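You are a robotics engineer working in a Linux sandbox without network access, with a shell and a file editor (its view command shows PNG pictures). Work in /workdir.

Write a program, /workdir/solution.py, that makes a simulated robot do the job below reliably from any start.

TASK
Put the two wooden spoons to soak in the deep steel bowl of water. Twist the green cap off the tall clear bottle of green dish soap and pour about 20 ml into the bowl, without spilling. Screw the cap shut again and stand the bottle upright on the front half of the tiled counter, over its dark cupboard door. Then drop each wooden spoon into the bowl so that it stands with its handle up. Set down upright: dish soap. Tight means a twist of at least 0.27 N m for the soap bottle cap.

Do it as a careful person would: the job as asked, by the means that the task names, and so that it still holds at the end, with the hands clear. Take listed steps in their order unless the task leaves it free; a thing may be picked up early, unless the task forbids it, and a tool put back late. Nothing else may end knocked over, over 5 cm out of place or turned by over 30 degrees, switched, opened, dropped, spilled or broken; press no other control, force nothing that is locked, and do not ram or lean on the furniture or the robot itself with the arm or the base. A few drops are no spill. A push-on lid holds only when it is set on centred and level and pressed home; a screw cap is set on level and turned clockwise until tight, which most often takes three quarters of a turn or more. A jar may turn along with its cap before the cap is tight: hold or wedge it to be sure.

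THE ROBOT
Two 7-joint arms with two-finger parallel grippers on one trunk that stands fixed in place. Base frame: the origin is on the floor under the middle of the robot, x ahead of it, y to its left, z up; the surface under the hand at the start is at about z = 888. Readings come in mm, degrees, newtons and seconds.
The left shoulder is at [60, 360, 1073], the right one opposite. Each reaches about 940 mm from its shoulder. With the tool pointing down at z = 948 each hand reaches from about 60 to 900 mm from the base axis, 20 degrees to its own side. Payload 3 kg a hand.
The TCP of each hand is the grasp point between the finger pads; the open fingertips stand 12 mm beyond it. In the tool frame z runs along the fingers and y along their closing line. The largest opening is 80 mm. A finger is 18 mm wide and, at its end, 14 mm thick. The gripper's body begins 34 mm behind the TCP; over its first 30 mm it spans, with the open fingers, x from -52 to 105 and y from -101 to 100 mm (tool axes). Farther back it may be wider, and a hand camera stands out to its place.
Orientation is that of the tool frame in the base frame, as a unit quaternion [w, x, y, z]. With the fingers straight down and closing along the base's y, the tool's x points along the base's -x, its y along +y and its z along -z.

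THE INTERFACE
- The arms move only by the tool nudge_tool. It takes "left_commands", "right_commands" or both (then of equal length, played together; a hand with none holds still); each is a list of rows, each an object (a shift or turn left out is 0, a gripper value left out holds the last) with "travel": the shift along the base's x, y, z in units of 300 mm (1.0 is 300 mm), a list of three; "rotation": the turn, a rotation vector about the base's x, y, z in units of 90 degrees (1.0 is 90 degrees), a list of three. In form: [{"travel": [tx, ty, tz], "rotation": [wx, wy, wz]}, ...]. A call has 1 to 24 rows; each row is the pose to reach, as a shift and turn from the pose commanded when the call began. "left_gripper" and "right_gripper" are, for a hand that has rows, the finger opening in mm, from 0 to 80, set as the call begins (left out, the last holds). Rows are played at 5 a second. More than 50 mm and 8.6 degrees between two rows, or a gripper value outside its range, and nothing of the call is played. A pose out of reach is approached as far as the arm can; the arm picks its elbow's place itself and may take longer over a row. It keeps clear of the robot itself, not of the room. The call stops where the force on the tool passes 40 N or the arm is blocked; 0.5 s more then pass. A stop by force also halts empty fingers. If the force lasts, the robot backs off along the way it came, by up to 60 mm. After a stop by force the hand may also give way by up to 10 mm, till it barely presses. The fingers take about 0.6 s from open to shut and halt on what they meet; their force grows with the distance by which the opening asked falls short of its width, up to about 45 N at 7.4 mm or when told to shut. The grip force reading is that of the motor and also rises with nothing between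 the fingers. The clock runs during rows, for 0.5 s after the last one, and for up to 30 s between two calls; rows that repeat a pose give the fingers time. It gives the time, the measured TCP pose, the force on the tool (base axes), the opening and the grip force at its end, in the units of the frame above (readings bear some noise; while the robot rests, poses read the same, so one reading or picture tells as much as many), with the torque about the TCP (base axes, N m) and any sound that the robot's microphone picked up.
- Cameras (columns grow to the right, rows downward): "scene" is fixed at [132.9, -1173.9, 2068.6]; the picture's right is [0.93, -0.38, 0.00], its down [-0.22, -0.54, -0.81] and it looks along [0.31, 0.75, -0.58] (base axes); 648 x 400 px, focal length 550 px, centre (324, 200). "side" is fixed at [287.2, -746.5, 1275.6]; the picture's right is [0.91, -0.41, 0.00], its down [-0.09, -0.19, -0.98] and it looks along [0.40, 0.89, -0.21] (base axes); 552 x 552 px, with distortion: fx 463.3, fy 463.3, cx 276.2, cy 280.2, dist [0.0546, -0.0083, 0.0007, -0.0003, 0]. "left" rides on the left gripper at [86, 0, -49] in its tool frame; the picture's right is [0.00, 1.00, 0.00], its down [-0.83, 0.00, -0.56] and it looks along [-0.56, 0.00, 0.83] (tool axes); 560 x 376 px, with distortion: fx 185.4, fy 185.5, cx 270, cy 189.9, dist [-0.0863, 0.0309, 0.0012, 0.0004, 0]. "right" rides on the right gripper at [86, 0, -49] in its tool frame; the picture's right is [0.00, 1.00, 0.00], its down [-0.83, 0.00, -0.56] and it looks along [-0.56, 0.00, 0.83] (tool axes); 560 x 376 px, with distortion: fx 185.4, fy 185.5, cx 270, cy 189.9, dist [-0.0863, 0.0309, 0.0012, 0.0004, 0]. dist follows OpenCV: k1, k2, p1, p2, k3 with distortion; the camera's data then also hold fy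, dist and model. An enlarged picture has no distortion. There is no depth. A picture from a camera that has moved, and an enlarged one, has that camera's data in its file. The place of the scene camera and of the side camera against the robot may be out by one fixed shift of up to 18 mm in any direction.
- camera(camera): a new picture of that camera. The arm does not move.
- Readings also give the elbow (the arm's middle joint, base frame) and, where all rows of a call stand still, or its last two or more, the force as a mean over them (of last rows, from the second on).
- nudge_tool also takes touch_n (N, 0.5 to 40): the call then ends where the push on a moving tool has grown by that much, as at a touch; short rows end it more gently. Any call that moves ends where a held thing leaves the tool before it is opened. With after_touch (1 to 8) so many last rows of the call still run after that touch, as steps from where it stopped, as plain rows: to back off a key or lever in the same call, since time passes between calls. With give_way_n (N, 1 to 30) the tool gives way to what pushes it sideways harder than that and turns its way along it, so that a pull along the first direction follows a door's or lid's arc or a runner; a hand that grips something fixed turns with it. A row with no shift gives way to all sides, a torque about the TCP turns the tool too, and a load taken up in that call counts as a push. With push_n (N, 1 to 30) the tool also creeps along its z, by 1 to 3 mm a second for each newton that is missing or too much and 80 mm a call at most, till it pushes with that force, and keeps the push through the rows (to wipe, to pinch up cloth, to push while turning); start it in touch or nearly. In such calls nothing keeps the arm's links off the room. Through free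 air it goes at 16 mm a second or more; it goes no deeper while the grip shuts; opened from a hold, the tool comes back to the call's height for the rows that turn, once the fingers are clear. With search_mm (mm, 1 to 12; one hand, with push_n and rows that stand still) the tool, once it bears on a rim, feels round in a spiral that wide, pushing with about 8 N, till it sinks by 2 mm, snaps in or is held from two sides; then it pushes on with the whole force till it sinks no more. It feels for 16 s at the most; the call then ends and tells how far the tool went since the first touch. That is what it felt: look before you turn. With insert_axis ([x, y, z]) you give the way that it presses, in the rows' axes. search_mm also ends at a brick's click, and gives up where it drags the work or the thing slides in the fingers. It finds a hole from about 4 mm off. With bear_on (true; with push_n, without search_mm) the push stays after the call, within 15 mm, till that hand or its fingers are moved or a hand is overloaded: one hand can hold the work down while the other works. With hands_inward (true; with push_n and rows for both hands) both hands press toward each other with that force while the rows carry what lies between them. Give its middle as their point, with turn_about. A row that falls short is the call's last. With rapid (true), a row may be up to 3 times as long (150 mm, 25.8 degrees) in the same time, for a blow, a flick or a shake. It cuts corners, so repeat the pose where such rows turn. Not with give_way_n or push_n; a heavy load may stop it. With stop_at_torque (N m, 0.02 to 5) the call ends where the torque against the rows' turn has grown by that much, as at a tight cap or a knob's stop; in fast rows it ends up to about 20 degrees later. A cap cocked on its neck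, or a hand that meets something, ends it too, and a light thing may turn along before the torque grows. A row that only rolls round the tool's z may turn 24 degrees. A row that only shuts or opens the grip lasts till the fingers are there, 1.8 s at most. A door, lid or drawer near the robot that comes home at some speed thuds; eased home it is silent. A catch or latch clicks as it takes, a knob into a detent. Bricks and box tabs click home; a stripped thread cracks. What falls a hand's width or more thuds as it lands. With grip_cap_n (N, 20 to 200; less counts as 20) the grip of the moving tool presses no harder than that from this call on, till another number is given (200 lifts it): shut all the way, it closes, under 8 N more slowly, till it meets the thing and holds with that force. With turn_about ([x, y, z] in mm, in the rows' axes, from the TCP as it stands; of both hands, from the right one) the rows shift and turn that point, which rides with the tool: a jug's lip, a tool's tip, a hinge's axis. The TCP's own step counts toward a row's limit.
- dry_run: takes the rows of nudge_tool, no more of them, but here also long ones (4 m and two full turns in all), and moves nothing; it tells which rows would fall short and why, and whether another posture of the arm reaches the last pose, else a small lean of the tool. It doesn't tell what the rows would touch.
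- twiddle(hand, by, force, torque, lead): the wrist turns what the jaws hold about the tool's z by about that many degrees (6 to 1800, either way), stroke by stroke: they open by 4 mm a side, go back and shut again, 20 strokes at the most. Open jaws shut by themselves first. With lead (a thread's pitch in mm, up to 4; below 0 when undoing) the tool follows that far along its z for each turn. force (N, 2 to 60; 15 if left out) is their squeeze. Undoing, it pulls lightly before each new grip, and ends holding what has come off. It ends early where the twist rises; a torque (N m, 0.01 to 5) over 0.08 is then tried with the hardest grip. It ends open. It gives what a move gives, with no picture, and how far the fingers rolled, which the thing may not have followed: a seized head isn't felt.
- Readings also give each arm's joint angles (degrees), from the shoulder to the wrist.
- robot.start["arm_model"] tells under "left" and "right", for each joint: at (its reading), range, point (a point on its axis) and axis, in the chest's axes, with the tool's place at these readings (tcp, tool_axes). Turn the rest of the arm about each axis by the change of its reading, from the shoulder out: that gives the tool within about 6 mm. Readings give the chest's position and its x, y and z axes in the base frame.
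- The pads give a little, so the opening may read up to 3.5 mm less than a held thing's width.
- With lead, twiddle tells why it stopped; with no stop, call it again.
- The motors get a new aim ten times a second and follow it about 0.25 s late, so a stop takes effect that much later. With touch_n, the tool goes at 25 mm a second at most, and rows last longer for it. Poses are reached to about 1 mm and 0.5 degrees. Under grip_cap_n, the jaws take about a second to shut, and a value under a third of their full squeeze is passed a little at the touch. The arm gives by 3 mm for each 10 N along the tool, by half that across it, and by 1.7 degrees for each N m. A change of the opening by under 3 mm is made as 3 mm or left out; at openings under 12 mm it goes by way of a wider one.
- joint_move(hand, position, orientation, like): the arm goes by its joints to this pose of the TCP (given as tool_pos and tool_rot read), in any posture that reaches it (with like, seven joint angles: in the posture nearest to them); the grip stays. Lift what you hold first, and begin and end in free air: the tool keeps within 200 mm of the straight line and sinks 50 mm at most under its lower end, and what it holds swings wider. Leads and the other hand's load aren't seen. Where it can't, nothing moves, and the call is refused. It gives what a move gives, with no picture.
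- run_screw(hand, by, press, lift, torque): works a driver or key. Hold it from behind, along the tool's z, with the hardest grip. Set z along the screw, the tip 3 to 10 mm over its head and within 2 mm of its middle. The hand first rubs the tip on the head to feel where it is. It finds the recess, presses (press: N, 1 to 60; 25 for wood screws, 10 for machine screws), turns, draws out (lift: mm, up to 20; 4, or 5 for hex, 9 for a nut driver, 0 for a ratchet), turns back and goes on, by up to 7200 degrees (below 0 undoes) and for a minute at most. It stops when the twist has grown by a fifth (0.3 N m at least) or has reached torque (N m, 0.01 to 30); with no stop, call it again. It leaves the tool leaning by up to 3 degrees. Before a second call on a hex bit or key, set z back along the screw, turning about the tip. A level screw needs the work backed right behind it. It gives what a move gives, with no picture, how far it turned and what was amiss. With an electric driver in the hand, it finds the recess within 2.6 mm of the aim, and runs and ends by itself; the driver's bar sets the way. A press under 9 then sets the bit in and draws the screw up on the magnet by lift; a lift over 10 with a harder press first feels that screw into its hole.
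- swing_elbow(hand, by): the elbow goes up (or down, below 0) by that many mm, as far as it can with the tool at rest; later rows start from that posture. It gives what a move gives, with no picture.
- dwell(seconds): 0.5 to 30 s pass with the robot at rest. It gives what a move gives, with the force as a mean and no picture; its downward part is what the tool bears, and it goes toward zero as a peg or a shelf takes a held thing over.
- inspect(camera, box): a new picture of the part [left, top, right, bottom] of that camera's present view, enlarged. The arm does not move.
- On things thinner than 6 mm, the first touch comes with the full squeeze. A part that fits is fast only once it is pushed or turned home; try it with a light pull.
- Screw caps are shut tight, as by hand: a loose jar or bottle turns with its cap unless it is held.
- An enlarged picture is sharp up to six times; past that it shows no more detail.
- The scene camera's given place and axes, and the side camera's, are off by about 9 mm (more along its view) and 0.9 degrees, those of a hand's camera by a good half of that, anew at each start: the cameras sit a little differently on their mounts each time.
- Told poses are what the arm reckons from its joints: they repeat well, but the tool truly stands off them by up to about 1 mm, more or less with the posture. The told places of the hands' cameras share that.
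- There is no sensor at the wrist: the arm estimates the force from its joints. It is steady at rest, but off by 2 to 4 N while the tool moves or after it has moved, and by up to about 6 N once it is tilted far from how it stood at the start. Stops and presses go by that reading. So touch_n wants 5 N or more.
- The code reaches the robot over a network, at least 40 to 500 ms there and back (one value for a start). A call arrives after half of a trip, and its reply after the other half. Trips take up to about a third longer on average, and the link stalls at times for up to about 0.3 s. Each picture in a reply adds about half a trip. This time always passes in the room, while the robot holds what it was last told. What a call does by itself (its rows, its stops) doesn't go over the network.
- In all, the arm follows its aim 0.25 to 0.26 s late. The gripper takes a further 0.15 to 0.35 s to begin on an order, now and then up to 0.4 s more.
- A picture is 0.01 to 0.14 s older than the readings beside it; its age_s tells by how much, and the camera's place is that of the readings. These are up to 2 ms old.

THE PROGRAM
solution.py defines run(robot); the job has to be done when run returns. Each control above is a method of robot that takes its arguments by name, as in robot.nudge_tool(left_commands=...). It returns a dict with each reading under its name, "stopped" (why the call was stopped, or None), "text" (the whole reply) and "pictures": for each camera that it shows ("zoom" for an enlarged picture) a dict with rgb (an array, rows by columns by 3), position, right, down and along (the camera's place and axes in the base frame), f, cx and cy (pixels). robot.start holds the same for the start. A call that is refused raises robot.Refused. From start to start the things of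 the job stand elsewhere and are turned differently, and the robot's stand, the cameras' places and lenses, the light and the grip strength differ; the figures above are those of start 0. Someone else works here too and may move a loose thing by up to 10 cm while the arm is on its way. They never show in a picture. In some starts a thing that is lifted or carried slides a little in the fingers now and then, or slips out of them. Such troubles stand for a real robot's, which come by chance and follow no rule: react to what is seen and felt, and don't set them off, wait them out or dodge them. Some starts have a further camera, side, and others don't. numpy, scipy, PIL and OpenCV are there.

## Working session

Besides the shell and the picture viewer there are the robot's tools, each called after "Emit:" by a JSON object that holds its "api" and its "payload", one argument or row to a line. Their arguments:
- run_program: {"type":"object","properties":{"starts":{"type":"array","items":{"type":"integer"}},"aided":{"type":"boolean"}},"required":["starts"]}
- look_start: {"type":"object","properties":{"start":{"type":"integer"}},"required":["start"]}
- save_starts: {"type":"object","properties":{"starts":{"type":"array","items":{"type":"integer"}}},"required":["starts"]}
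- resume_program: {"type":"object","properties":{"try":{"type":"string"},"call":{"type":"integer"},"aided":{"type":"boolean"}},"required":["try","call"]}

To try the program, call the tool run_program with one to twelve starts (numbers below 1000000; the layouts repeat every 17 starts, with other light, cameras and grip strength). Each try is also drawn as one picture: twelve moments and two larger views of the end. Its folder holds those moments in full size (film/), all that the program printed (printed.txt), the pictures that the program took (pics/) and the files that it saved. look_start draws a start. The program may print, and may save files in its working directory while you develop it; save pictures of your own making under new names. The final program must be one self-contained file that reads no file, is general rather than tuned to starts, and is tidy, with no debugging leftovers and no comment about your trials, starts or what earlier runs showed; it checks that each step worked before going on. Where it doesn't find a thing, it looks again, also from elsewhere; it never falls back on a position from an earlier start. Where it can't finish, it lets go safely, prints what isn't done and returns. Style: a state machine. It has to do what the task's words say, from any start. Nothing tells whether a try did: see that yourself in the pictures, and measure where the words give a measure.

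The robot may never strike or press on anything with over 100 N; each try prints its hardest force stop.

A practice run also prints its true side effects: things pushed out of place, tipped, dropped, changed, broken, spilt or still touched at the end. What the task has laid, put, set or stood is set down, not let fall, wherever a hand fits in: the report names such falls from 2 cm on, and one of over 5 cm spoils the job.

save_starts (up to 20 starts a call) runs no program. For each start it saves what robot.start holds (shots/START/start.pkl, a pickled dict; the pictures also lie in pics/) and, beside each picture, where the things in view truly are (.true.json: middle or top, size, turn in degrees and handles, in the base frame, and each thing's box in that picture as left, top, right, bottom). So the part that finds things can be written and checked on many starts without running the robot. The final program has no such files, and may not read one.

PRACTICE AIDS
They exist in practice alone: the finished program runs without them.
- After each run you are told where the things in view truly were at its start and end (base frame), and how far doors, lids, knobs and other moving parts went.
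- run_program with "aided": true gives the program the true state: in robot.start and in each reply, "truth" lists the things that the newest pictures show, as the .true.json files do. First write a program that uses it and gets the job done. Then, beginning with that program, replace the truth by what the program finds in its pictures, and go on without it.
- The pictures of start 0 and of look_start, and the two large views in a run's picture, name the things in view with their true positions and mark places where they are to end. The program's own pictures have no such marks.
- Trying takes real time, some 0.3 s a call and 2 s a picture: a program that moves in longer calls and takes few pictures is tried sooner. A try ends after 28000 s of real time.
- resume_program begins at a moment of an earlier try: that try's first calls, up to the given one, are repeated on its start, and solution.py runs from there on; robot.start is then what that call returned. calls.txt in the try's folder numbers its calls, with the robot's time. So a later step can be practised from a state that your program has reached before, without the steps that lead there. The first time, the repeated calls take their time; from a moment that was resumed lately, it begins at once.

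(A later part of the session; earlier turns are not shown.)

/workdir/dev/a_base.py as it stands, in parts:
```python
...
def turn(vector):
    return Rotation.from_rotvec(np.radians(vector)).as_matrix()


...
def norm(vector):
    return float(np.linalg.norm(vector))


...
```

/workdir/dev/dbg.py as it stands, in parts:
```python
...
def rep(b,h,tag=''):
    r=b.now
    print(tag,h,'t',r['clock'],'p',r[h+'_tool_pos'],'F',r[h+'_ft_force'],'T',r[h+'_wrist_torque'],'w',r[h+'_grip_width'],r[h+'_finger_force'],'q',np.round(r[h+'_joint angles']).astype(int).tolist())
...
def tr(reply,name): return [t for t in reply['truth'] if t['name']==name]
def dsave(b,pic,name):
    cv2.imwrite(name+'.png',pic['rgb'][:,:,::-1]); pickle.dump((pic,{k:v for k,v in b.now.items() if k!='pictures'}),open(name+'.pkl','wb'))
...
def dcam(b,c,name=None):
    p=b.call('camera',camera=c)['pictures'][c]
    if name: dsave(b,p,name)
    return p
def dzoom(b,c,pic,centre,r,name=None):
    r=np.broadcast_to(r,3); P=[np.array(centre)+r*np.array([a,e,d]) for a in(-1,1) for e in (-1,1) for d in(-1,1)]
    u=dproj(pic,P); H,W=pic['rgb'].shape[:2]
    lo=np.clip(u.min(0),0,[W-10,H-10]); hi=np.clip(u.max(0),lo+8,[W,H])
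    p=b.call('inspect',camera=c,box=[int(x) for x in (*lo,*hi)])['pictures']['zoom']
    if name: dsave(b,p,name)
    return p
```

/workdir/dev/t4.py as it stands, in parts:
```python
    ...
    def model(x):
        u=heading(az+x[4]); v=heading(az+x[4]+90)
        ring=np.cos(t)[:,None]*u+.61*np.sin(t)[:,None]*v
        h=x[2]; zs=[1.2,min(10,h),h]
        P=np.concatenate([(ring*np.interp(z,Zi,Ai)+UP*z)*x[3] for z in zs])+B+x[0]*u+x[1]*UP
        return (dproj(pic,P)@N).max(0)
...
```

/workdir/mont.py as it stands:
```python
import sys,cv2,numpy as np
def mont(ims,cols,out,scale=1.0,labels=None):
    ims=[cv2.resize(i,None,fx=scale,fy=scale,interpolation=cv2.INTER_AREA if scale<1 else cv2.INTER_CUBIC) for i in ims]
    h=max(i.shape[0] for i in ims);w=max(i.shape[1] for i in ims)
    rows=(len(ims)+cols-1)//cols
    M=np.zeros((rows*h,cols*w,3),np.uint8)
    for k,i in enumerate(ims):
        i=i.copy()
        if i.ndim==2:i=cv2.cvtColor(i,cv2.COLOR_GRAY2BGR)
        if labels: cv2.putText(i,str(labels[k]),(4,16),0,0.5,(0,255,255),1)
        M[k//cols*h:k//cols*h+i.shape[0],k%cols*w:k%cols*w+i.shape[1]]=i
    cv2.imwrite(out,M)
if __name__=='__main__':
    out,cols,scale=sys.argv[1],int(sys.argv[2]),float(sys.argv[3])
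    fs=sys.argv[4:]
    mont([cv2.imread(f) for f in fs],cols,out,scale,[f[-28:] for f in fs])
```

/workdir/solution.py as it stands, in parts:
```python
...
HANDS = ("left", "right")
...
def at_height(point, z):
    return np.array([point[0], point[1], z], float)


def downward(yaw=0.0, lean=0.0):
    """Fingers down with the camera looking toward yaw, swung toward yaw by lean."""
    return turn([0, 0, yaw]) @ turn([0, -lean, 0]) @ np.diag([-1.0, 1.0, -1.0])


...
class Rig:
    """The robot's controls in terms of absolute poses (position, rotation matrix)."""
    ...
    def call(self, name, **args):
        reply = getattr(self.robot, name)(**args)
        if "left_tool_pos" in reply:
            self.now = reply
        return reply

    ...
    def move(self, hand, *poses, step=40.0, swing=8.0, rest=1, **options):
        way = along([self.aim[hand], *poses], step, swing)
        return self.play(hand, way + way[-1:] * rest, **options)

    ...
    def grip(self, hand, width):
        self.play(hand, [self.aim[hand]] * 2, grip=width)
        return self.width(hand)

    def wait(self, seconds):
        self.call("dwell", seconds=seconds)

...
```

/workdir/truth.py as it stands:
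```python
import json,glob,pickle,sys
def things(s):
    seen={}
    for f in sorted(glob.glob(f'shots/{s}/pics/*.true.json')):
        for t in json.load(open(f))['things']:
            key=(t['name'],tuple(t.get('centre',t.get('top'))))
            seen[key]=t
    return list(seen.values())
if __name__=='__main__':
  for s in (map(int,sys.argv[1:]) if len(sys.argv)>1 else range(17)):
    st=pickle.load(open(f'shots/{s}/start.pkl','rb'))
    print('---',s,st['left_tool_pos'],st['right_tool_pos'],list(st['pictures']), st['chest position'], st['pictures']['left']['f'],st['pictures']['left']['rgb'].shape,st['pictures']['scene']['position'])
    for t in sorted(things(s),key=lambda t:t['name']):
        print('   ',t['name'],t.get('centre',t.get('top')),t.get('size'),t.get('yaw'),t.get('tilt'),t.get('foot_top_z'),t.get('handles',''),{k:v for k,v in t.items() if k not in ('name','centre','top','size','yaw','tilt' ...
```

View /workdir/v/m1.png

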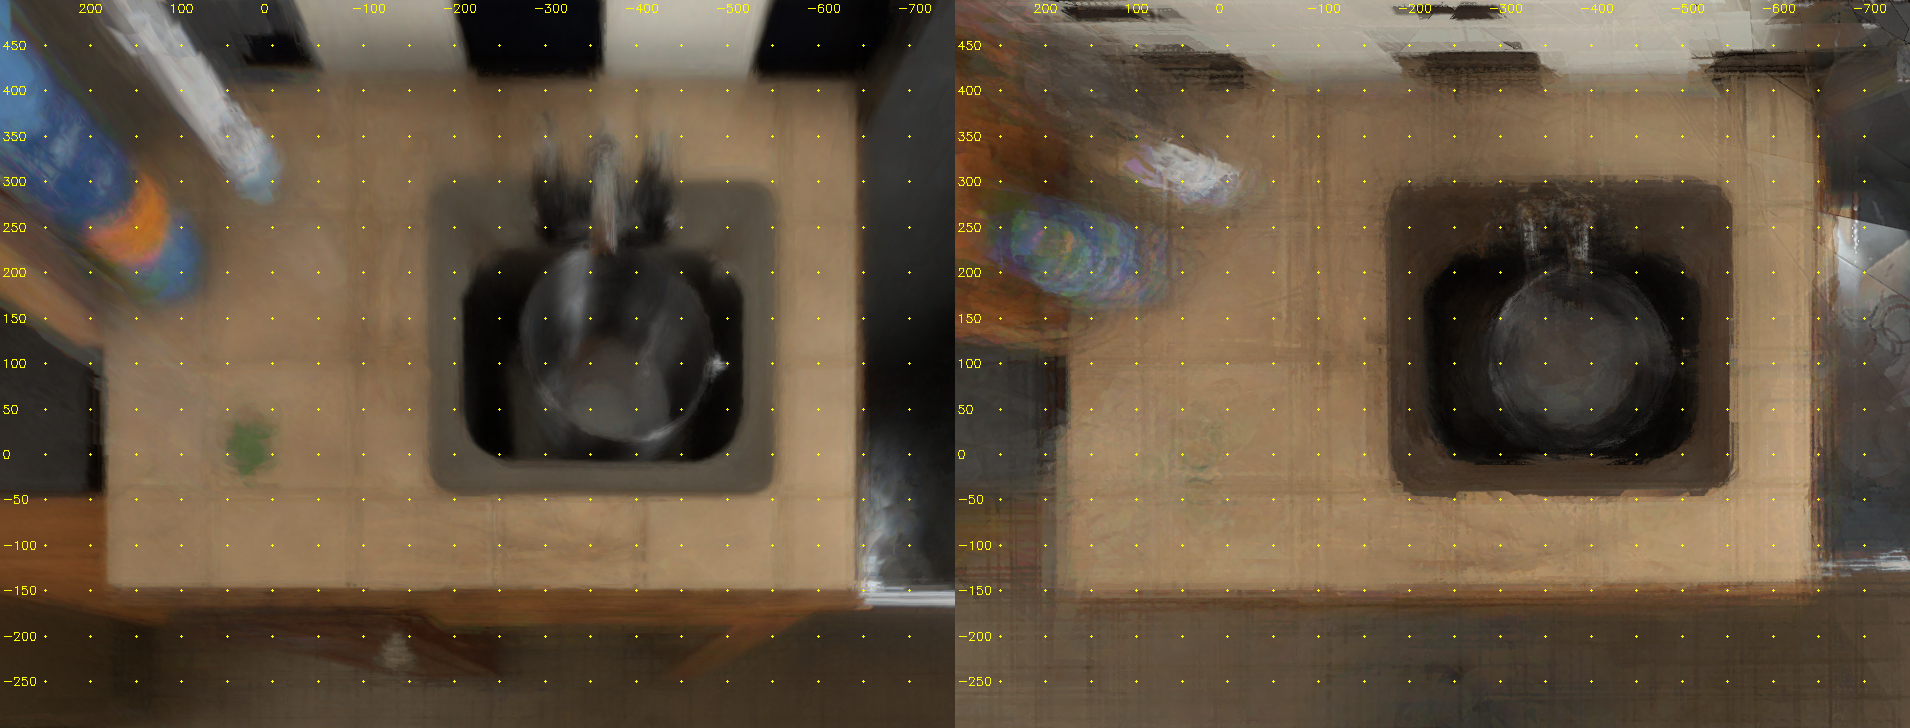

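```bash
cd /workdir
cat > dev/c_view.py <<'E'


# ---------------------------------------------------------------- pictures

class View:
    """A picture with its camera model."""

    def __init__(self, picture):
        self.rgb = np.asarray(picture["rgb"])
        self.size = np.array(self.rgb.shape[1::-1])
        self.eye = np.array(picture["position"], float)
        self.axes = np.array([picture["right"], picture["down"], picture["along"]], float)
        self.lens = np.array([[picture["f"], 0, picture["cx"]],
                              [0, picture.get("fy", picture["f"]), picture["cy"]], [0, 0, 1]], float)
        self.dist = np.array(picture.get("dist", np.zeros(5)), float)

    def project(self, points):
        local = (np.asarray(points, float) - self.eye) @ self.axes.T
        flat = np.clip(local[..., :2] / np.maximum(local[..., 2:], 1e-3), -6, 6)
        x, y = flat[..., 0], flat[..., 1]
        k1, k2, p1, p2, k3 = self.dist
        r2 = x * x + y * y
        gain = 1 + r2 * (k1 + r2 * (k2 + r2 * k3))
        bent = np.stack([x * gain + 2 * p1 * x * y + p2 * (r2 + 2 * x * x),
                         y * gain + 2 * p2 * x * y + p1 * (r2 + 2 * y * y)], -1)
        return bent * self.lens.diagonal()[:2] + self.lens[:2, 2]

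    def rays(self, pixels):
        pixels = np.asarray(pixels, float)
        flat = cv2.undistortPoints(pixels.reshape(-1, 1, 2), self.lens, self.dist).reshape(-1, 2)
        rays = np.c_[flat, np.ones(len(flat))] @ self.axes
        return (rays / np.linalg.norm(rays, axis=1, keepdims=True)).reshape(*pixels.shape[:-1], 3)

    def on_level(self, pixels, z):
        rays = self.rays(pixels)
        return self.eye + rays * ((z - self.eye[2]) / np.minimum(rays[..., 2:], -1e-6))

    def sample(self, points, image=None):
        """The image at a grid of points, and which of them the picture holds."""
        pixels = self.project(points).astype(np.float32)
        seen = ((pixels >= 0) & (pixels <= self.size - 1)).all(-1)
        image = np.asarray(self.rgb if image is None else image, np.float32)
        return cv2.remap(image, pixels[..., 0], pixels[..., 1], cv2.INTER_LINEAR,
                         borderMode=cv2.BORDER_REPLICATE), seen

    def logs(self, blur=1.0):
        """Logarithms of the red, green and blue values."""
        return np.moveaxis(np.log(cv2.GaussianBlur(self.rgb.astype(np.float32), (0, 0), blur) + 5), -1, 0)


def corners(centre, reach):
    signs = np.array([[a, b, c] for a in (-1, 1) for b in (-1, 1) for c in (-1, 1)])
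    return np.asarray(centre, float) + signs * reach
E
cat > dev/d_room.py <<'E'


# ---------------------------------------------------------------- the counter

# The counter's frame has its origin on the tiles, mid-way over the cupboard door, x toward the wall.
TOP = 888.0
TILES = ((-148.0, 415.0), (-645.0, 180.0))
SINK = ((-43.0, 301.0), (-553.0, -172.0))


def inside(x, y, rectangle, margin=0.0):
    (x0, x1), (y0, y1) = rectangle
    return (x > x0 + margin) & (x < x1 - margin) & (y > y0 + margin) & (y < y1 - margin)


class Counter:
    def __init__(self, x, y, yaw):
        self.origin, self.yaw, self.axes = np.array([x, y, TOP]), float(yaw), turn([0, 0, yaw])

    def place(self, x, y, height=0.0):
        return self.origin + np.stack(np.broadcast_arrays(x, y, height), -1) @ self.axes.T

    def local(self, points):
        return (np.asarray(points, float) - self.origin) @ self.axes


def grid(rectangle, cell):
    return np.meshgrid(*(np.arange(low, high, cell) for low, high in rectangle), indexing="ij")


def warmth(view):
    """High on the beige tiles, low on steel, wall and floor."""
    rgb = cv2.GaussianBlur(view.rgb.astype(np.float32), (0, 0), 1.0)
    return rgb[..., 0] - rgb[..., 2]


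def find_counter(views):
    """Match the pattern of tiles round the sink. Returns the counter and the match, 0 to 1."""
    cell, window, field = 4.0, ((-140.0, 400.0), (-700.0, -60.0)), ((0.0, 1400.0), (-900.0, 600.0))
    x, y = grid(window, cell)
    pattern = (inside(x, y, TILES) & ~inside(x, y, SINK)).astype(np.float32)
    x, y = grid(field, cell)
    best = (-1.0, None)
    for yaw in sorted(range(-24, 25, 2), key=abs):
        frame, maps = Counter(0, 0, yaw), []
        for view in views:
            warm, seen = view.sample(frame.place(x, y), warmth(view))
            maps.append(cv2.matchTemplate(np.where(seen, warm, 10).astype(np.float32), pattern, cv2.TM_CCOEFF_NORMED))
        match = np.mean(maps, 0)
        i, j = np.unravel_index(np.argmax(match), match.shape)
        if match[i, j] > best[0]:
            origin = frame.place(x[i, j] - window[0][0], y[i, j] - window[1][0])
            best = (float(match[i, j]), Counter(origin[0], origin[1], yaw))
    return best[1], best[0]
E
cat > dev/load.py <<'E'
import sys; sys.path.insert(0,'.'); sys.path.insert(0,'dev')
import glob as _g
for _f in sorted(_g.glob('dev/[a-z]_*.py')): exec(compile(open(_f).read(),_f,'exec'))
exec(open('dev/dbg.py').read())
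from truth import things
from mont import mont
E
cat > dev/t6.py <<'E'
exec(open('dev/load.py').read())
for s in range(17):
    S=pickle.load(open(f'shots/{s}/start.pkl','rb')); G=np.array([t for t in things(s) if t['name']=='tiled counter'][0]['top'])
    o=[];t=time.time()
    for cams in (['right'],['left'],['scene'],['right','left','scene']):
        c,m=find_counter([View(S['pictures'][k]) for k in cams]); o.append('%s %d %.2f'%(np.round(c.place(129,-362)-G-[129,-362,0])[:2],c.yaw,m))
    print(s,*o,'%.1fs'%(time.time()-t),sep='\t')
E
python3 dev/t6.py
```

```text
0	[ -6. -12.] 0 0.90	[-7. 10.] -2 0.76	[ 18. -24.] 0 0.81	[ 2. -8.] 0 0.79	4.1s
1	[2. 6.] 0 0.89	[ 14. -14.] 0 0.86	[-2.  2.] 0 0.89	[ 2. -2.] 0 0.86	3.5s
2	[-4. 10.] 0 0.90	[-8. 14.] 0 0.78	[-17.  18.] 2 0.86	[-12.  14.] 0 0.84	3.8s
3	[-4.  6.] 0 0.90	[0. 2.] 0 0.83	[-20. -22.] 0 0.90	[-8. -2.] 0 0.84	3.8s
4	[-6. -2.] 0 0.88	[-18.   6.] 0 0.66	[-10.  24.] 2 0.86	[-10.   6.] 0 0.77	3.6s
5	[4. 0.] 0 0.90	[-1. -0.] -2 0.68	[-8. 20.] 0 0.79	[0. 4.] 0 0.76	3.8s
6	[14.  2.] 0 0.90	[  2. -10.] 0 0.81	[-6. -2.] 0 0.75	[ 2. -2.] 0 0.81	4.3s
7	[ 6. -2.] 0 0.90	[10.  2.] 0 0.79	[ 15. -29.] -4 0.81	[11. -5.] -2 0.81	4.0s
8	[  4. -10.] 0 0.89	[ -8. -14.] 0 0.82	[-4. 22.] 0 0.75	[ -4. -10.] 0 0.81	3.5s
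9	[4. 0.] 0 0.90	[-1. -8.] -2 0.76	[ 1. 24.] 2 0.84	[3. 4.] -2 0.80	5.2s
10	[ 6. -6.] 0 0.91	[-13.   4.] -2 0.79	[22.  2.] 0 0.78	[ 2. -2.] 0 0.80	5.8s
11	[10.  4.] 0 0.91	[-10.   0.] 0 0.74	[ 6. -4.] 0 0.92	[6. 0.] 0 0.84	5.1s
12	[4. 2.] 0 0.90	[ 1. 10.] -2 0.73	[  9. -18.] 2 0.77	[ 4. -2.] 0 0.77	4.7s
13	[-2.  4.] 0 0.90	[  6. -24.] 0 0.81	[-15. -22.] 2 0.72	[  0. -10.] 2 0.76	4.5s
14	[-3. 16.] 2 0.89	[ -5. -12.] -2 0.71	[15.  7.] -2 0.67	[2. 6.] 0 0.72	4.5s
15	[ 4. -6.] 0 0.90	[ 0. -6.] 0 0.83	[  1. -10.] 2 0.82	[ 4. -6.] 0 0.85	4.4s
16	[6. 8.] 0 0.91	[-23.  18.] -2 0.71	[-12.   2.] 2 0.82	[-10.   8.] 0 0.79	6.0s
```

```bash
cd /workdir; cat > dev/e8.py <<'E'
def run(robot):
    b=Rig(robot); st=robot.start
    C,m=find_counter([View(st['pictures']['right'])])
    def z(c,box,name):
        p=b.call('inspect',camera=c,box=[int(x) for x in box])['pictures']['zoom']; dsave(b,p,name)
    pickle.dump((C.origin,C.yaw),open('counter.pkl','wb'))
    b.move('right',(C.place(-60,-400,345),downward(0)),rest=3)
    b.move('left',(C.place(-60,-90,350),downward(0)),rest=3)
    rep(b,'right');rep(b,'left')
    for h in HANDS:
        pic=dcam(b,h,h+'_full')
        z(h,(130,30,410,218),h+'_near'); z(h,(175,140,365,268),h+'_far')
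        z(h,(150,200,390,361),h+'_f80')
        b.grip(h,0); b.wait(0.5); z(h,(210,230,330,330),h+'_f0'); b.grip(h,80)
    r=b.call('camera',camera='scene')
    T=tr(st,'soap bottle cap')[0]; c=np.array(T['centre']); c[2]=1157
    b.move('right',(C.place(-160,-450,345),downward(0)))
    for k,yaw in enumerate((0,-80)):
        b.move('left',(c+[0,0,70],downward(yaw)),rest=3); pic=dcam(b,'left','cap%d_full'%k); dzoom(b,'left',pic,c-[0,0,5],[32,32,12],'cap%d'%k)
    dzoom(b,'left',pic,at_height(c,900),[50,50,12],'foot')
    if 'side' in st['pictures']: dzoom(b,'side',st['pictures']['side'],at_height(c,900),[45,45,20],'sidefoot')
E
cat dev/[a-z]_*.py dev/dbg.py dev/e8.py > solution.py
```

```text
(no output)
```

Emit:
{"api": "run_program", "payload": {
  "starts": [1,2,3,4,5,6],
  "aided": true
}}

```text
start 1: the program ran to its end; ended at 24 s after 28 calls; force stops 0; side effects: none; picture: runs/010_start1/film.png
truly, at the start (base frame, mm): dish soap bottle middle [571.0, 267.0, 1019.0], turned 27.0 degrees; mixer bowl middle [738.0, -137.0, 835.0], turned -90.0 degrees; tiled counter top [630.0, 250.0, 888.0], turned -90.0 degrees; wooden spoon middle [544.0, -145.0, 896.0], turned 74.0 degrees; wooden spoon middle [789.0, 136.0, 896.0], turned -171.0 degrees; soap bottle cap middle [571.0, 267.0, 1148.0], turned 27.0 degrees; bottle cap middle [847.0, 368.0, 1118.0], turned -90.0 degrees; microwave timer dial middle [670.0, 707.0, 1397.0], turned to 0.0 degrees (shut 0.0, open 300.0); microwave power dial middle [670.0, 707.0, 1494.0], turned to 180.0 degrees (shut 0.0, open 180.0)
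truly, at the end (base frame, mm): dish soap bottle middle [571.0, 267.0, 1019.0], turned 27.0 degrees; mixer bowl middle [738.0, -137.0, 835.0], turned -90.0 degrees; tiled counter top [630.0, 250.0, 888.0], turned -90.0 degrees; wooden spoon middle [544.0, -145.0, 896.0], turned 74.0 degrees; wooden spoon middle [789.0, 136.0, 896.0], turned -171.0 degrees; soap bottle cap middle [571.0, 267.0, 1148.0], turned 27.0 degrees; bottle cap middle [847.0, 368.0, 1118.0], turned -90.0 degrees; almond milk bottle middle [847.0, 368.0, 1000.0], turned -90.0 degrees; hand soap pump middle [999.0, 323.0, 1157.0], slid to -0.0 (shut 0.0, open 13.0); hand gel bottle middle [934.0, 264.0, 980.0], turned -50.0 degrees
truly, parts that move: microwave timer dial turns from 0 (shut) to 300 (open) degrees: 0 at the start, 0 to 0 on the way, 0 at the end; microwave power dial turns from 0 (shut) to 180 (open) degrees: 180 at the start, 180 to 180 on the way, 180 at the end; hand sink cold tap turns from 0 (shut) to 90 (open) degrees: 0 at the start, 0 to 0 on the way, 0 at the end; hand sink hot tap turns from 0 (shut) to 90 (open) degrees: 0 at the start, 0 to 0 on the way, 0 at the end; hand soap pump slides from 0 (shut) to 13 (open) mm: -0 at the start, -0 to -0 on the way, -0 at the end
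 right t 5.2 p [571.6, -144.5, 1232.9] F [0.7, 1.3, 0.7] T [-0.02, -0.07, -0.14] w 79.9 0.0 q [22, -1, 1, 96, 0, 85, 23]
 left t 5.2 p [571.9, 165.7, 1238.1] F [-0.6, 0.8, 0.8] T [-0.08, -0.11, -0.02] w 79.9 0.1 q [8, -2, 12, 97, 0, 86, 20]

start 2: the program ran to its end; ended at 32 s after 28 calls; force stops 0; side effects: none; picture: runs/010_start2/film.png
truly, at the start (base frame, mm): dish soap bottle middle [662.0, 156.0, 1019.0], turned -174.0 degrees; mixer bowl middle [788.0, -237.0, 835.0], turned -90.0 degrees; tiled counter top [680.0, 150.0, 888.0], turned -90.0 degrees; wooden spoon middle [564.0, -214.0, 896.0], turned -90.0 degrees; wooden spoon middle [907.0, 56.0, 896.0], turned 175.0 degrees; soap bottle cap middle [662.0, 156.0, 1148.0], turned -174.0 degrees
truly, at the end (base frame, mm): dish soap bottle middle [662.0, 156.0, 1019.0], turned -174.0 degrees; mixer bowl middle [788.0, -237.0, 835.0], turned -90.0 degrees; tiled counter top [680.0, 150.0, 888.0], turned -90.0 degrees; wooden spoon middle [564.0, -214.0, 896.0], turned -90.0 degrees; wooden spoon middle [907.0, 56.0, 896.0], turned 175.0 degrees; soap bottle cap middle [662.0, 156.0, 1148.0], turned -174.0 degrees; bottle cap middle [867.0, 268.0, 1118.0], turned -90.0 degrees; almond milk bottle middle [867.0, 268.0, 1000.0], turned -90.0 degrees; hand soap pump middle [1019.0, 223.0, 1157.0], slid to -0.0 (shut 0.0, open 13.0); hand gel bottle middle [954.0, 164.0, 980.0], turned -50.0 degrees; hand soap bottle middle [1020.0, 228.0, 1008.0], turned 170.0 degrees
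truly, parts that move: hand sink cold tap turns from 0 (shut) to 90 (open) degrees: 0 at the start, 0 to 0 on the way, 0 at the end; hand sink hot tap turns from 0 (shut) to 90 (open) degrees: 0 at the start, 0 to 0 on the way, 0 at the end; hand soap pump slides from 0 (shut) to 13 (open) mm: -0 at the start, -0 to -0 on the way, -0 at the end
 right t 6.0 p [616.0, -240.1, 1233.0] F [0.5, -0.8, 2.0] T [0.09, 0.28, 0.15] w 80.0 0.0 q [8, 2, 4, 93, 0, 86, 12]
 left t 6.0 p [615.5, 69.4, 1238.0] F [0.9, 1.7, -0.1] T [-0.3, 0.02, 0.03] w 80.0 0.0 q [19, 14, 10, 76, -2, 90, 29]

start 3: the program ran to its end; ended at 37 s after 28 calls; force stops 0; side effects: none; picture: runs/010_start3/film.png
truly, at the start (base frame, mm): dish soap bottle middle [681.0, 251.0, 1019.0], turned 175.0 degrees; mixer bowl middle [788.0, -137.0, 835.0], turned -90.0 degrees; tiled counter top [680.0, 250.0, 888.0], turned -90.0 degrees; wooden spoon middle [596.0, -235.0, 896.0], turned 103.0 degrees; wooden spoon middle [826.0, 122.0, 896.0], turned 1.0 degrees; soap bottle cap middle [681.0, 251.0, 1148.0], turned 175.0 degrees
truly, at the end (base frame, mm): dish soap bottle middle [681.0, 251.0, 1019.0], turned 175.0 degrees; mixer bowl middle [788.0, -137.0, 835.0], turned -90.0 degrees; tiled counter top [680.0, 250.0, 888.0], turned -90.0 degrees; wooden spoon middle [596.0, -235.0, 896.0], turned 103.0 degrees; wooden spoon middle [826.0, 122.0, 896.0], turned 1.0 degrees; soap bottle cap middle [681.0, 251.0, 1148.0], turned 175.0 degrees; bottle cap middle [907.0, 368.0, 1118.0], turned -90.0 degrees; almond milk bottle middle [907.0, 368.0, 1000.0], turned -90.0 degrees; hand soap pump middle [1059.0, 323.0, 1157.0], slid to -0.0 (shut 0.0, open 13.0);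 hand gel bottle middle [994.0, 264.0, 980.0], turned -50.0 degrees
truly, parts that move: hand sink cold tap turns from 0 (shut) to 90 (open) degrees: 0 at the start, 0 to 0 on the way, 0 at the end; hand sink hot tap turns from 0 (shut) to 90 (open) degrees: 0 at the start, 0 to 0 on the way, 0 at the end; hand soap pump slides from 0 (shut) to 13 (open) mm: -0 at the start, -0 to -0 on the way, -0 at the end
 right t 5.7 p [615.7, -144.3, 1233.0] F [-1.2, 2.2, 1.5] T [-0.11, -0.19, 0.0] w 79.9 0.0 q [18, 7, 4, 86, 0, 87, 22]
 left t 5.7 p [615.8, 166.1, 1237.9] F [-0.4, 1.2, 0.0] T [-0.07, 0.07, 0.09] w 79.9 0.0 q [6, 6, 14, 87, -2, 88, 20]

start 4: the program ran to its end; ended at 31 s after 28 calls; force stops 0; side effects: none; picture: runs/010_start4/film.png
truly, at the start (base frame, mm): dish soap bottle middle [746.0, 265.0, 1019.0], turned -15.0 degrees; mixer bowl middle [838.0, -137.0, 835.0], turned -90.0 degrees; tiled counter top [730.0, 250.0, 888.0], turned -90.0 degrees; wooden spoon middle [667.0, 11.0, 896.0], turned -87.0 degrees; wooden spoon middle [919.0, 122.0, 896.0], turned -5.0 degrees; soap bottle cap middle [746.0, 265.0, 1148.0], turned -15.0 degrees
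truly, at the end (base frame, mm): dish soap bottle middle [746.0, 265.0, 1019.0], turned -15.0 degrees; mixer bowl middle [838.0, -137.0, 835.0], turned -90.0 degrees; tiled counter top [730.0, 250.0, 888.0], turned -90.0 degrees; wooden spoon middle [667.0, 11.0, 896.0], turned -87.0 degrees; wooden spoon middle [919.0, 122.0, 896.0], turned -5.0 degrees; soap bottle cap middle [746.0, 265.0, 1148.0], turned -15.0 degrees; bottle cap middle [951.0, 368.0, 1118.0], turned -90.0 degrees; almond milk bottle middle [951.0, 368.0, 1000.0], turned -90.0 degrees; hand soap pump middle [1103.0, 323.0, 1157.0], slid to -0.0 (shut 0.0, open 13.0); hand gel bottle middle [1038.0, 264.0, 980.0], turned -50.0 degrees; hand soap bottle middle [1104.0, 328.0, 1008.0], turned 170.0 degrees
truly, parts that move: hand sink cold tap turns from 0 (shut) to 90 (open) degrees: 0 at the start, 0 to 0 on the way, 0 at the end; hand sink hot tap turns from 0 (shut) to 90 (open) degrees: 0 at the start, 0 to 0 on the way, 0 at the end; hand soap pump slides from 0 (shut) to 13 (open) mm: -0 at the start, -0 to -0 on the way, -0 at the end
 right t 6.4 p [663.8, -151.6, 1232.9] F [0.2, 1.3, 0.6] T [-0.13, 0.03, -0.06] w 80.0 0.0 q [14, 16, 7, 73, -2, 91, 20]
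 left t 6.4 p [663.9, 157.7, 1237.9] F [0.6, 1.0, -0.2] T [-0.22, 0.06, 0.18] w 80.0 0.1 q [13, 16, 7, 73, -2, 91, 20]

start 5: the program ran to its end; ended at 28 s after 28 calls; force stops 0; side effects: none; picture: runs/010_start5/film.png
truly, at the start (base frame, mm): dish soap bottle middle [690.0, 204.0, 1019.0], turned 145.0 degrees; mixer bowl middle [788.0, -187.0, 835.0], turned -90.0 degrees; tiled counter top [680.0, 200.0, 888.0], turned -90.0 degrees; wooden spoon middle [601.0, -61.0, 896.0], turned 70.0 degrees; wooden spoon middle [911.0, 64.0, 896.0], turned -12.0 degrees; soap bottle cap middle [690.0, 204.0, 1148.0], turned 145.0 degrees
truly, at the end (base frame, mm): dish soap bottle middle [690.0, 204.0, 1019.0], turned 145.0 degrees; mixer bowl middle [788.0, -187.0, 835.0], turned -90.0 degrees; tiled counter top [680.0, 200.0, 888.0], turned -90.0 degrees; wooden spoon middle [601.0, -61.0, 896.0], turned 70.0 degrees; wooden spoon middle [911.0, 64.0, 896.0], turned -12.0 degrees; soap bottle cap middle [690.0, 204.0, 1148.0], turned 145.0 degrees; bottle cap middle [885.0, 318.0, 1118.0], turned -90.0 degrees; almond milk bottle middle [885.0, 318.0, 1000.0], turned -90.0 degrees; hand soap pump middle [1037.0, 273.0, 1157.0], slid to -0.0 (shut 0.0, open 13.0); hand gel bottle middle [972.0, 214.0, 981.0], turned -50.0 degrees; hand soap bottle middle [1038.0, 278.0, 1008.0], turned 170.0 degrees
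truly, parts that move: hand sink cold tap turns from 0 (shut) to 90 (open) degrees: 0 at the start, 0 to 0 on the way, 0 at the end; hand sink hot tap turns from 0 (shut) to 90 (open) degrees: 0 at the start, 0 to 0 on the way, 0 at the end; hand soap pump slides from 0 (shut) to 13 (open) mm: -0 at the start, -0 to -0 on the way, -0 at the end
 right t 5.8 p [623.9, -200.0, 1233.0] F [-2.2, -1.0, -0.6] T [0.08, -0.26, -0.04] w 80.0 0.0 q [12, 5, 4, 88, 0, 87, 16]
 left t 5.8 p [624.1, 109.9, 1238.0] F [2.3, 0.0, 0.9] T [0.04, 0.18, -0.11] w 80.0 0.0 q [14, 12, 12, 79, -2, 90, 26]

start 6: the program ran to its end; ended at 32 s after 28 calls; force stops 0; side effects: none; picture: runs/010_start6/film.png
truly, at the start (base frame, mm): dish soap bottle middle [430.0, 162.0, 1019.0], turned 61.0 degrees; mixer bowl middle [538.0, -238.0, 835.0], turned -90.0 degrees; tiled counter top [430.0, 150.0, 888.0], turned -90.0 degrees; wooden spoon middle [365.0, -206.0, 896.0], turned -79.0 degrees; wooden spoon middle [783.0, -45.0, 896.0], turned -77.0 degrees; soap bottle cap middle [430.0, 162.0, 1148.0], turned 61.0 degrees; bottle cap middle [652.0, 268.0, 1118.0], turned -90.0 degrees; hand soap pump middle [804.0, 223.0, 1157.0], slid to -0.0 (shut 0.0, open 13.0); almond milk bottle middle [652.0, 268.0, 1000.0], turned -90.0 degrees; microwave timer dial middle [471.0, 606.0, 1397.0], turned to 0.0 degrees (shut 0.0, open 300.0)
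truly, at the end (base frame, mm): dish soap bottle middle [430.0, 162.0, 1019.0], turned 61.0 degrees; mixer bowl middle [538.0, -238.0, 835.0], turned -90.0 degrees; tiled counter top [430.0, 150.0, 888.0], turned -90.0 degrees; wooden spoon middle [365.0, -206.0, 896.0], turned -79.0 degrees; wooden spoon middle [783.0, -45.0, 896.0], turned -77.0 degrees; soap bottle cap middle [430.0, 162.0, 1148.0], turned 61.0 degrees; bottle cap middle [652.0, 268.0, 1118.0], turned -90.0 degrees; almond milk bottle middle [652.0, 268.0, 1000.0], turned -90.0 degrees; hand soap pump middle [804.0, 223.0, 1157.0], slid to -0.0 (shut 0.0, open 13.0); hand gel bottle middle [739.0, 164.0, 980.0], turned -50.0 degrees; hand soap bottle middle [805.0, 228.0, 1008.0], turned 170.0 degrees
truly, parts that move: hand soap pump slides from 0 (shut) to 13 (open) mm: -0 at the start, -0 to -0 on the way, -0 at the end; microwave timer dial turns from 0 (shut) to 300 (open) degrees: 0 at the start, 0 to 0 on the way, 0 at the end; hand sink cold tap turns from 0 (shut) to 90 (open) degrees: 0 at the start, 0 to 0 on the way, 0 at the end; hand sink hot tap turns from 0 (shut) to 90 (open) degrees: 0 at the start, 0 to 0 on the way, 0 at the end
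 right t 5.5 p [384.5, -247.9, 1233.0] F [-0.9, -0.5, -2.6] T [0.08, -0.1, -0.13] w 79.9 0.1 q [11, -39, 6, 130, 4, 88, 15]
 left t 5.5 p [383.6, 62.4, 1237.6] F [1.3, -0.3, 0.1] T [0.04, 0.4, 0.09] w 79.9 0.0 q [18, -23, 20, 116, 8, 85, 36]
```

```bash
cd /workdir; ls; ls dev runs; cat dev/a_base.py dev/b_rig.py
```

```text
dev
mont.py
pics
runs
shots
solution.py
start0
truth.py
v
dev:
a_base.py
b_rig.py
c_view.py
d_room.py
dbg.py
e1.py
e2.py
e3.py
e4.py
e5.py
e6.py
e7.py
e8.py
kin0.py
lib0.py
load.py
t1.py
t2.py
t3.py
t4.py
t5.py
t6.py

runs:
002_start0
003_start0
004_start0
005_start0
006_start0
007_start0
008_start0
009_start0
010_start1
010_start2
010_start3
010_start4
010_start5
010_start6
import cv2
import numpy as np
from scipy import ndimage, optimize
from scipy.spatial.transform import Rotation

# Lengths are in mm, angles in degrees, volumes in ml; places are in the base frame.
UP = np.array([0.0, 0.0, 1.0])
HANDS = ("left", "right")
CAMERA_AT = np.array([86.0, 0.0, -49.0])    # a hand camera's place in its tool frame


class Trouble(Exception):
    """A step did not work."""


# ---------------------------------------------------------------- geometry

def turn(vector):
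    return Rotation.from_rotvec(np.radians(vector)).as_matrix()


def turn_of(matrix):
    return np.degrees(Rotation.from_matrix(matrix).as_rotvec())


def heading(azimuth):
    a = np.radians(azimuth)
    return np.array([np.cos(a), np.sin(a), 0.0])


def azimuth_of(vector):
    return float(np.degrees(np.arctan2(vector[1], vector[0])))


def wrap(angle, period=360.0):
    return (angle + period / 2) % period - period / 2


def norm(vector):
    return float(np.linalg.norm(vector))


def at_height(point, z):
    return np.array([point[0], point[1], z], float)


def downward(yaw=0.0, lean=0.0):
    """Fingers down with the camera looking toward yaw, swung toward yaw by lean."""
    return turn([0, 0, yaw]) @ turn([0, -lean, 0]) @ np.diag([-1.0, 1.0, -1.0])


def sideways(azimuth, pitch=0.0):
    """Fingers level toward azimuth with the camera on top, dipped by pitch."""
    return downward(azimuth + 180, pitch - 90)


def between(a, b, step=40.0, swing=8.0):
    """Poses along the straight way from pose a (left out) to pose b."""
    shift, spin = b[0] - a[0], turn_of(b[1] @ a[1].T)
    n = max(1, int(np.ceil(max(norm(shift) / step, norm(spin) / swing))))
    return [(a[0] + shift * i / n, turn(spin * i / n) @ a[1]) for i in range(1, n + 1)]


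def along(poses, step=40.0, swing=8.0):
    return [pose for a, b in zip(poses, poses[1:]) for pose in between(a, b, step, swing)]


# ---------------------------------------------------------------- the robot

class Rig:
    """The robot's controls in terms of absolute poses (position, rotation matrix)."""

    def __init__(self, robot):
        self.robot = robot
        self.now = robot.start
        self.aim = {hand: self.pose(hand) for hand in HANDS}

    def call(self, name, **args):
        reply = getattr(self.robot, name)(**args)
        if "left_tool_pos" in reply:
            self.now = reply
        return reply

    def pose(self, hand):
        w, x, y, z = self.now[hand + "_tool_rot"]
        return np.array(self.now[hand + "_tool_pos"], float), Rotation.from_quat([x, y, z, w]).as_matrix()

    def joints(self, hand):
        return np.array(self.now[hand + "_joint angles"], float)

    def force(self, hand):
        return np.array(self.now[hand + "_ft_force"], float)

    def width(self, hand):
        return self.now[hand + "_grip_width"]

    def play(self, hand, poses, grip=None, **options):
        """Run through the poses, one a row. Returns why it stopped early, or None."""
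        poses = list(poses)
        while poses:
            p0, r0 = self.aim[hand]
            rows = []
            for p, r in poses[:24]:
                spin = turn_of(r @ r0.T)
                if norm(spin) > 170:
                    break
                rows.append({"travel": ((p - p0) / 300).tolist(), "rotation": (spin / 90).tolist()})
            args = {hand + "_commands": rows, **options}
            if grip is not None:
                args[hand + "_gripper"] = float(grip)
            stopped = self.call("nudge_tool", **args)["stopped"]
            if stopped or "push_n" in options:
                self.aim[hand] = self.pose(hand)
                return stopped
            self.aim[hand] = poses[len(rows) - 1]
            poses = poses[len(rows):]
        return None

    def move(self, hand, *poses, step=40.0, swing=8.0, rest=1, **options):
        way = along([self.aim[hand], *poses], step, swing)
        return self.play(hand, way + way[-1:] * rest, **options)

    def shift(self, hand, by, **options):
        p, r = self.aim[hand]
        return self.move(hand, (p + by, r), **options)

    def grip(self, hand, width):
        self.play(hand, [self.aim[hand]] * 2, grip=width)
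        return self.width(hand)

    def wait(self, seconds):
        self.call("dwell", seconds=seconds)

    def twiddle(self, hand, **args):
        reply = self.call("twiddle", hand=hand, **args)
        self.aim[hand] = self.pose(hand)
        return reply

    def by_joints(self, hand, pose, joints):
        x, y, z, w = Rotation.from_matrix(pose[1]).as_quat().tolist()
        reply = self.call("joint_move", hand=hand, position=pose[0].tolist(),
                          orientation=[w, x, y, z], like=joints.tolist())
        self.aim[hand] = self.pose(hand) if reply["stopped"] else pose
        return reply["stopped"]
```

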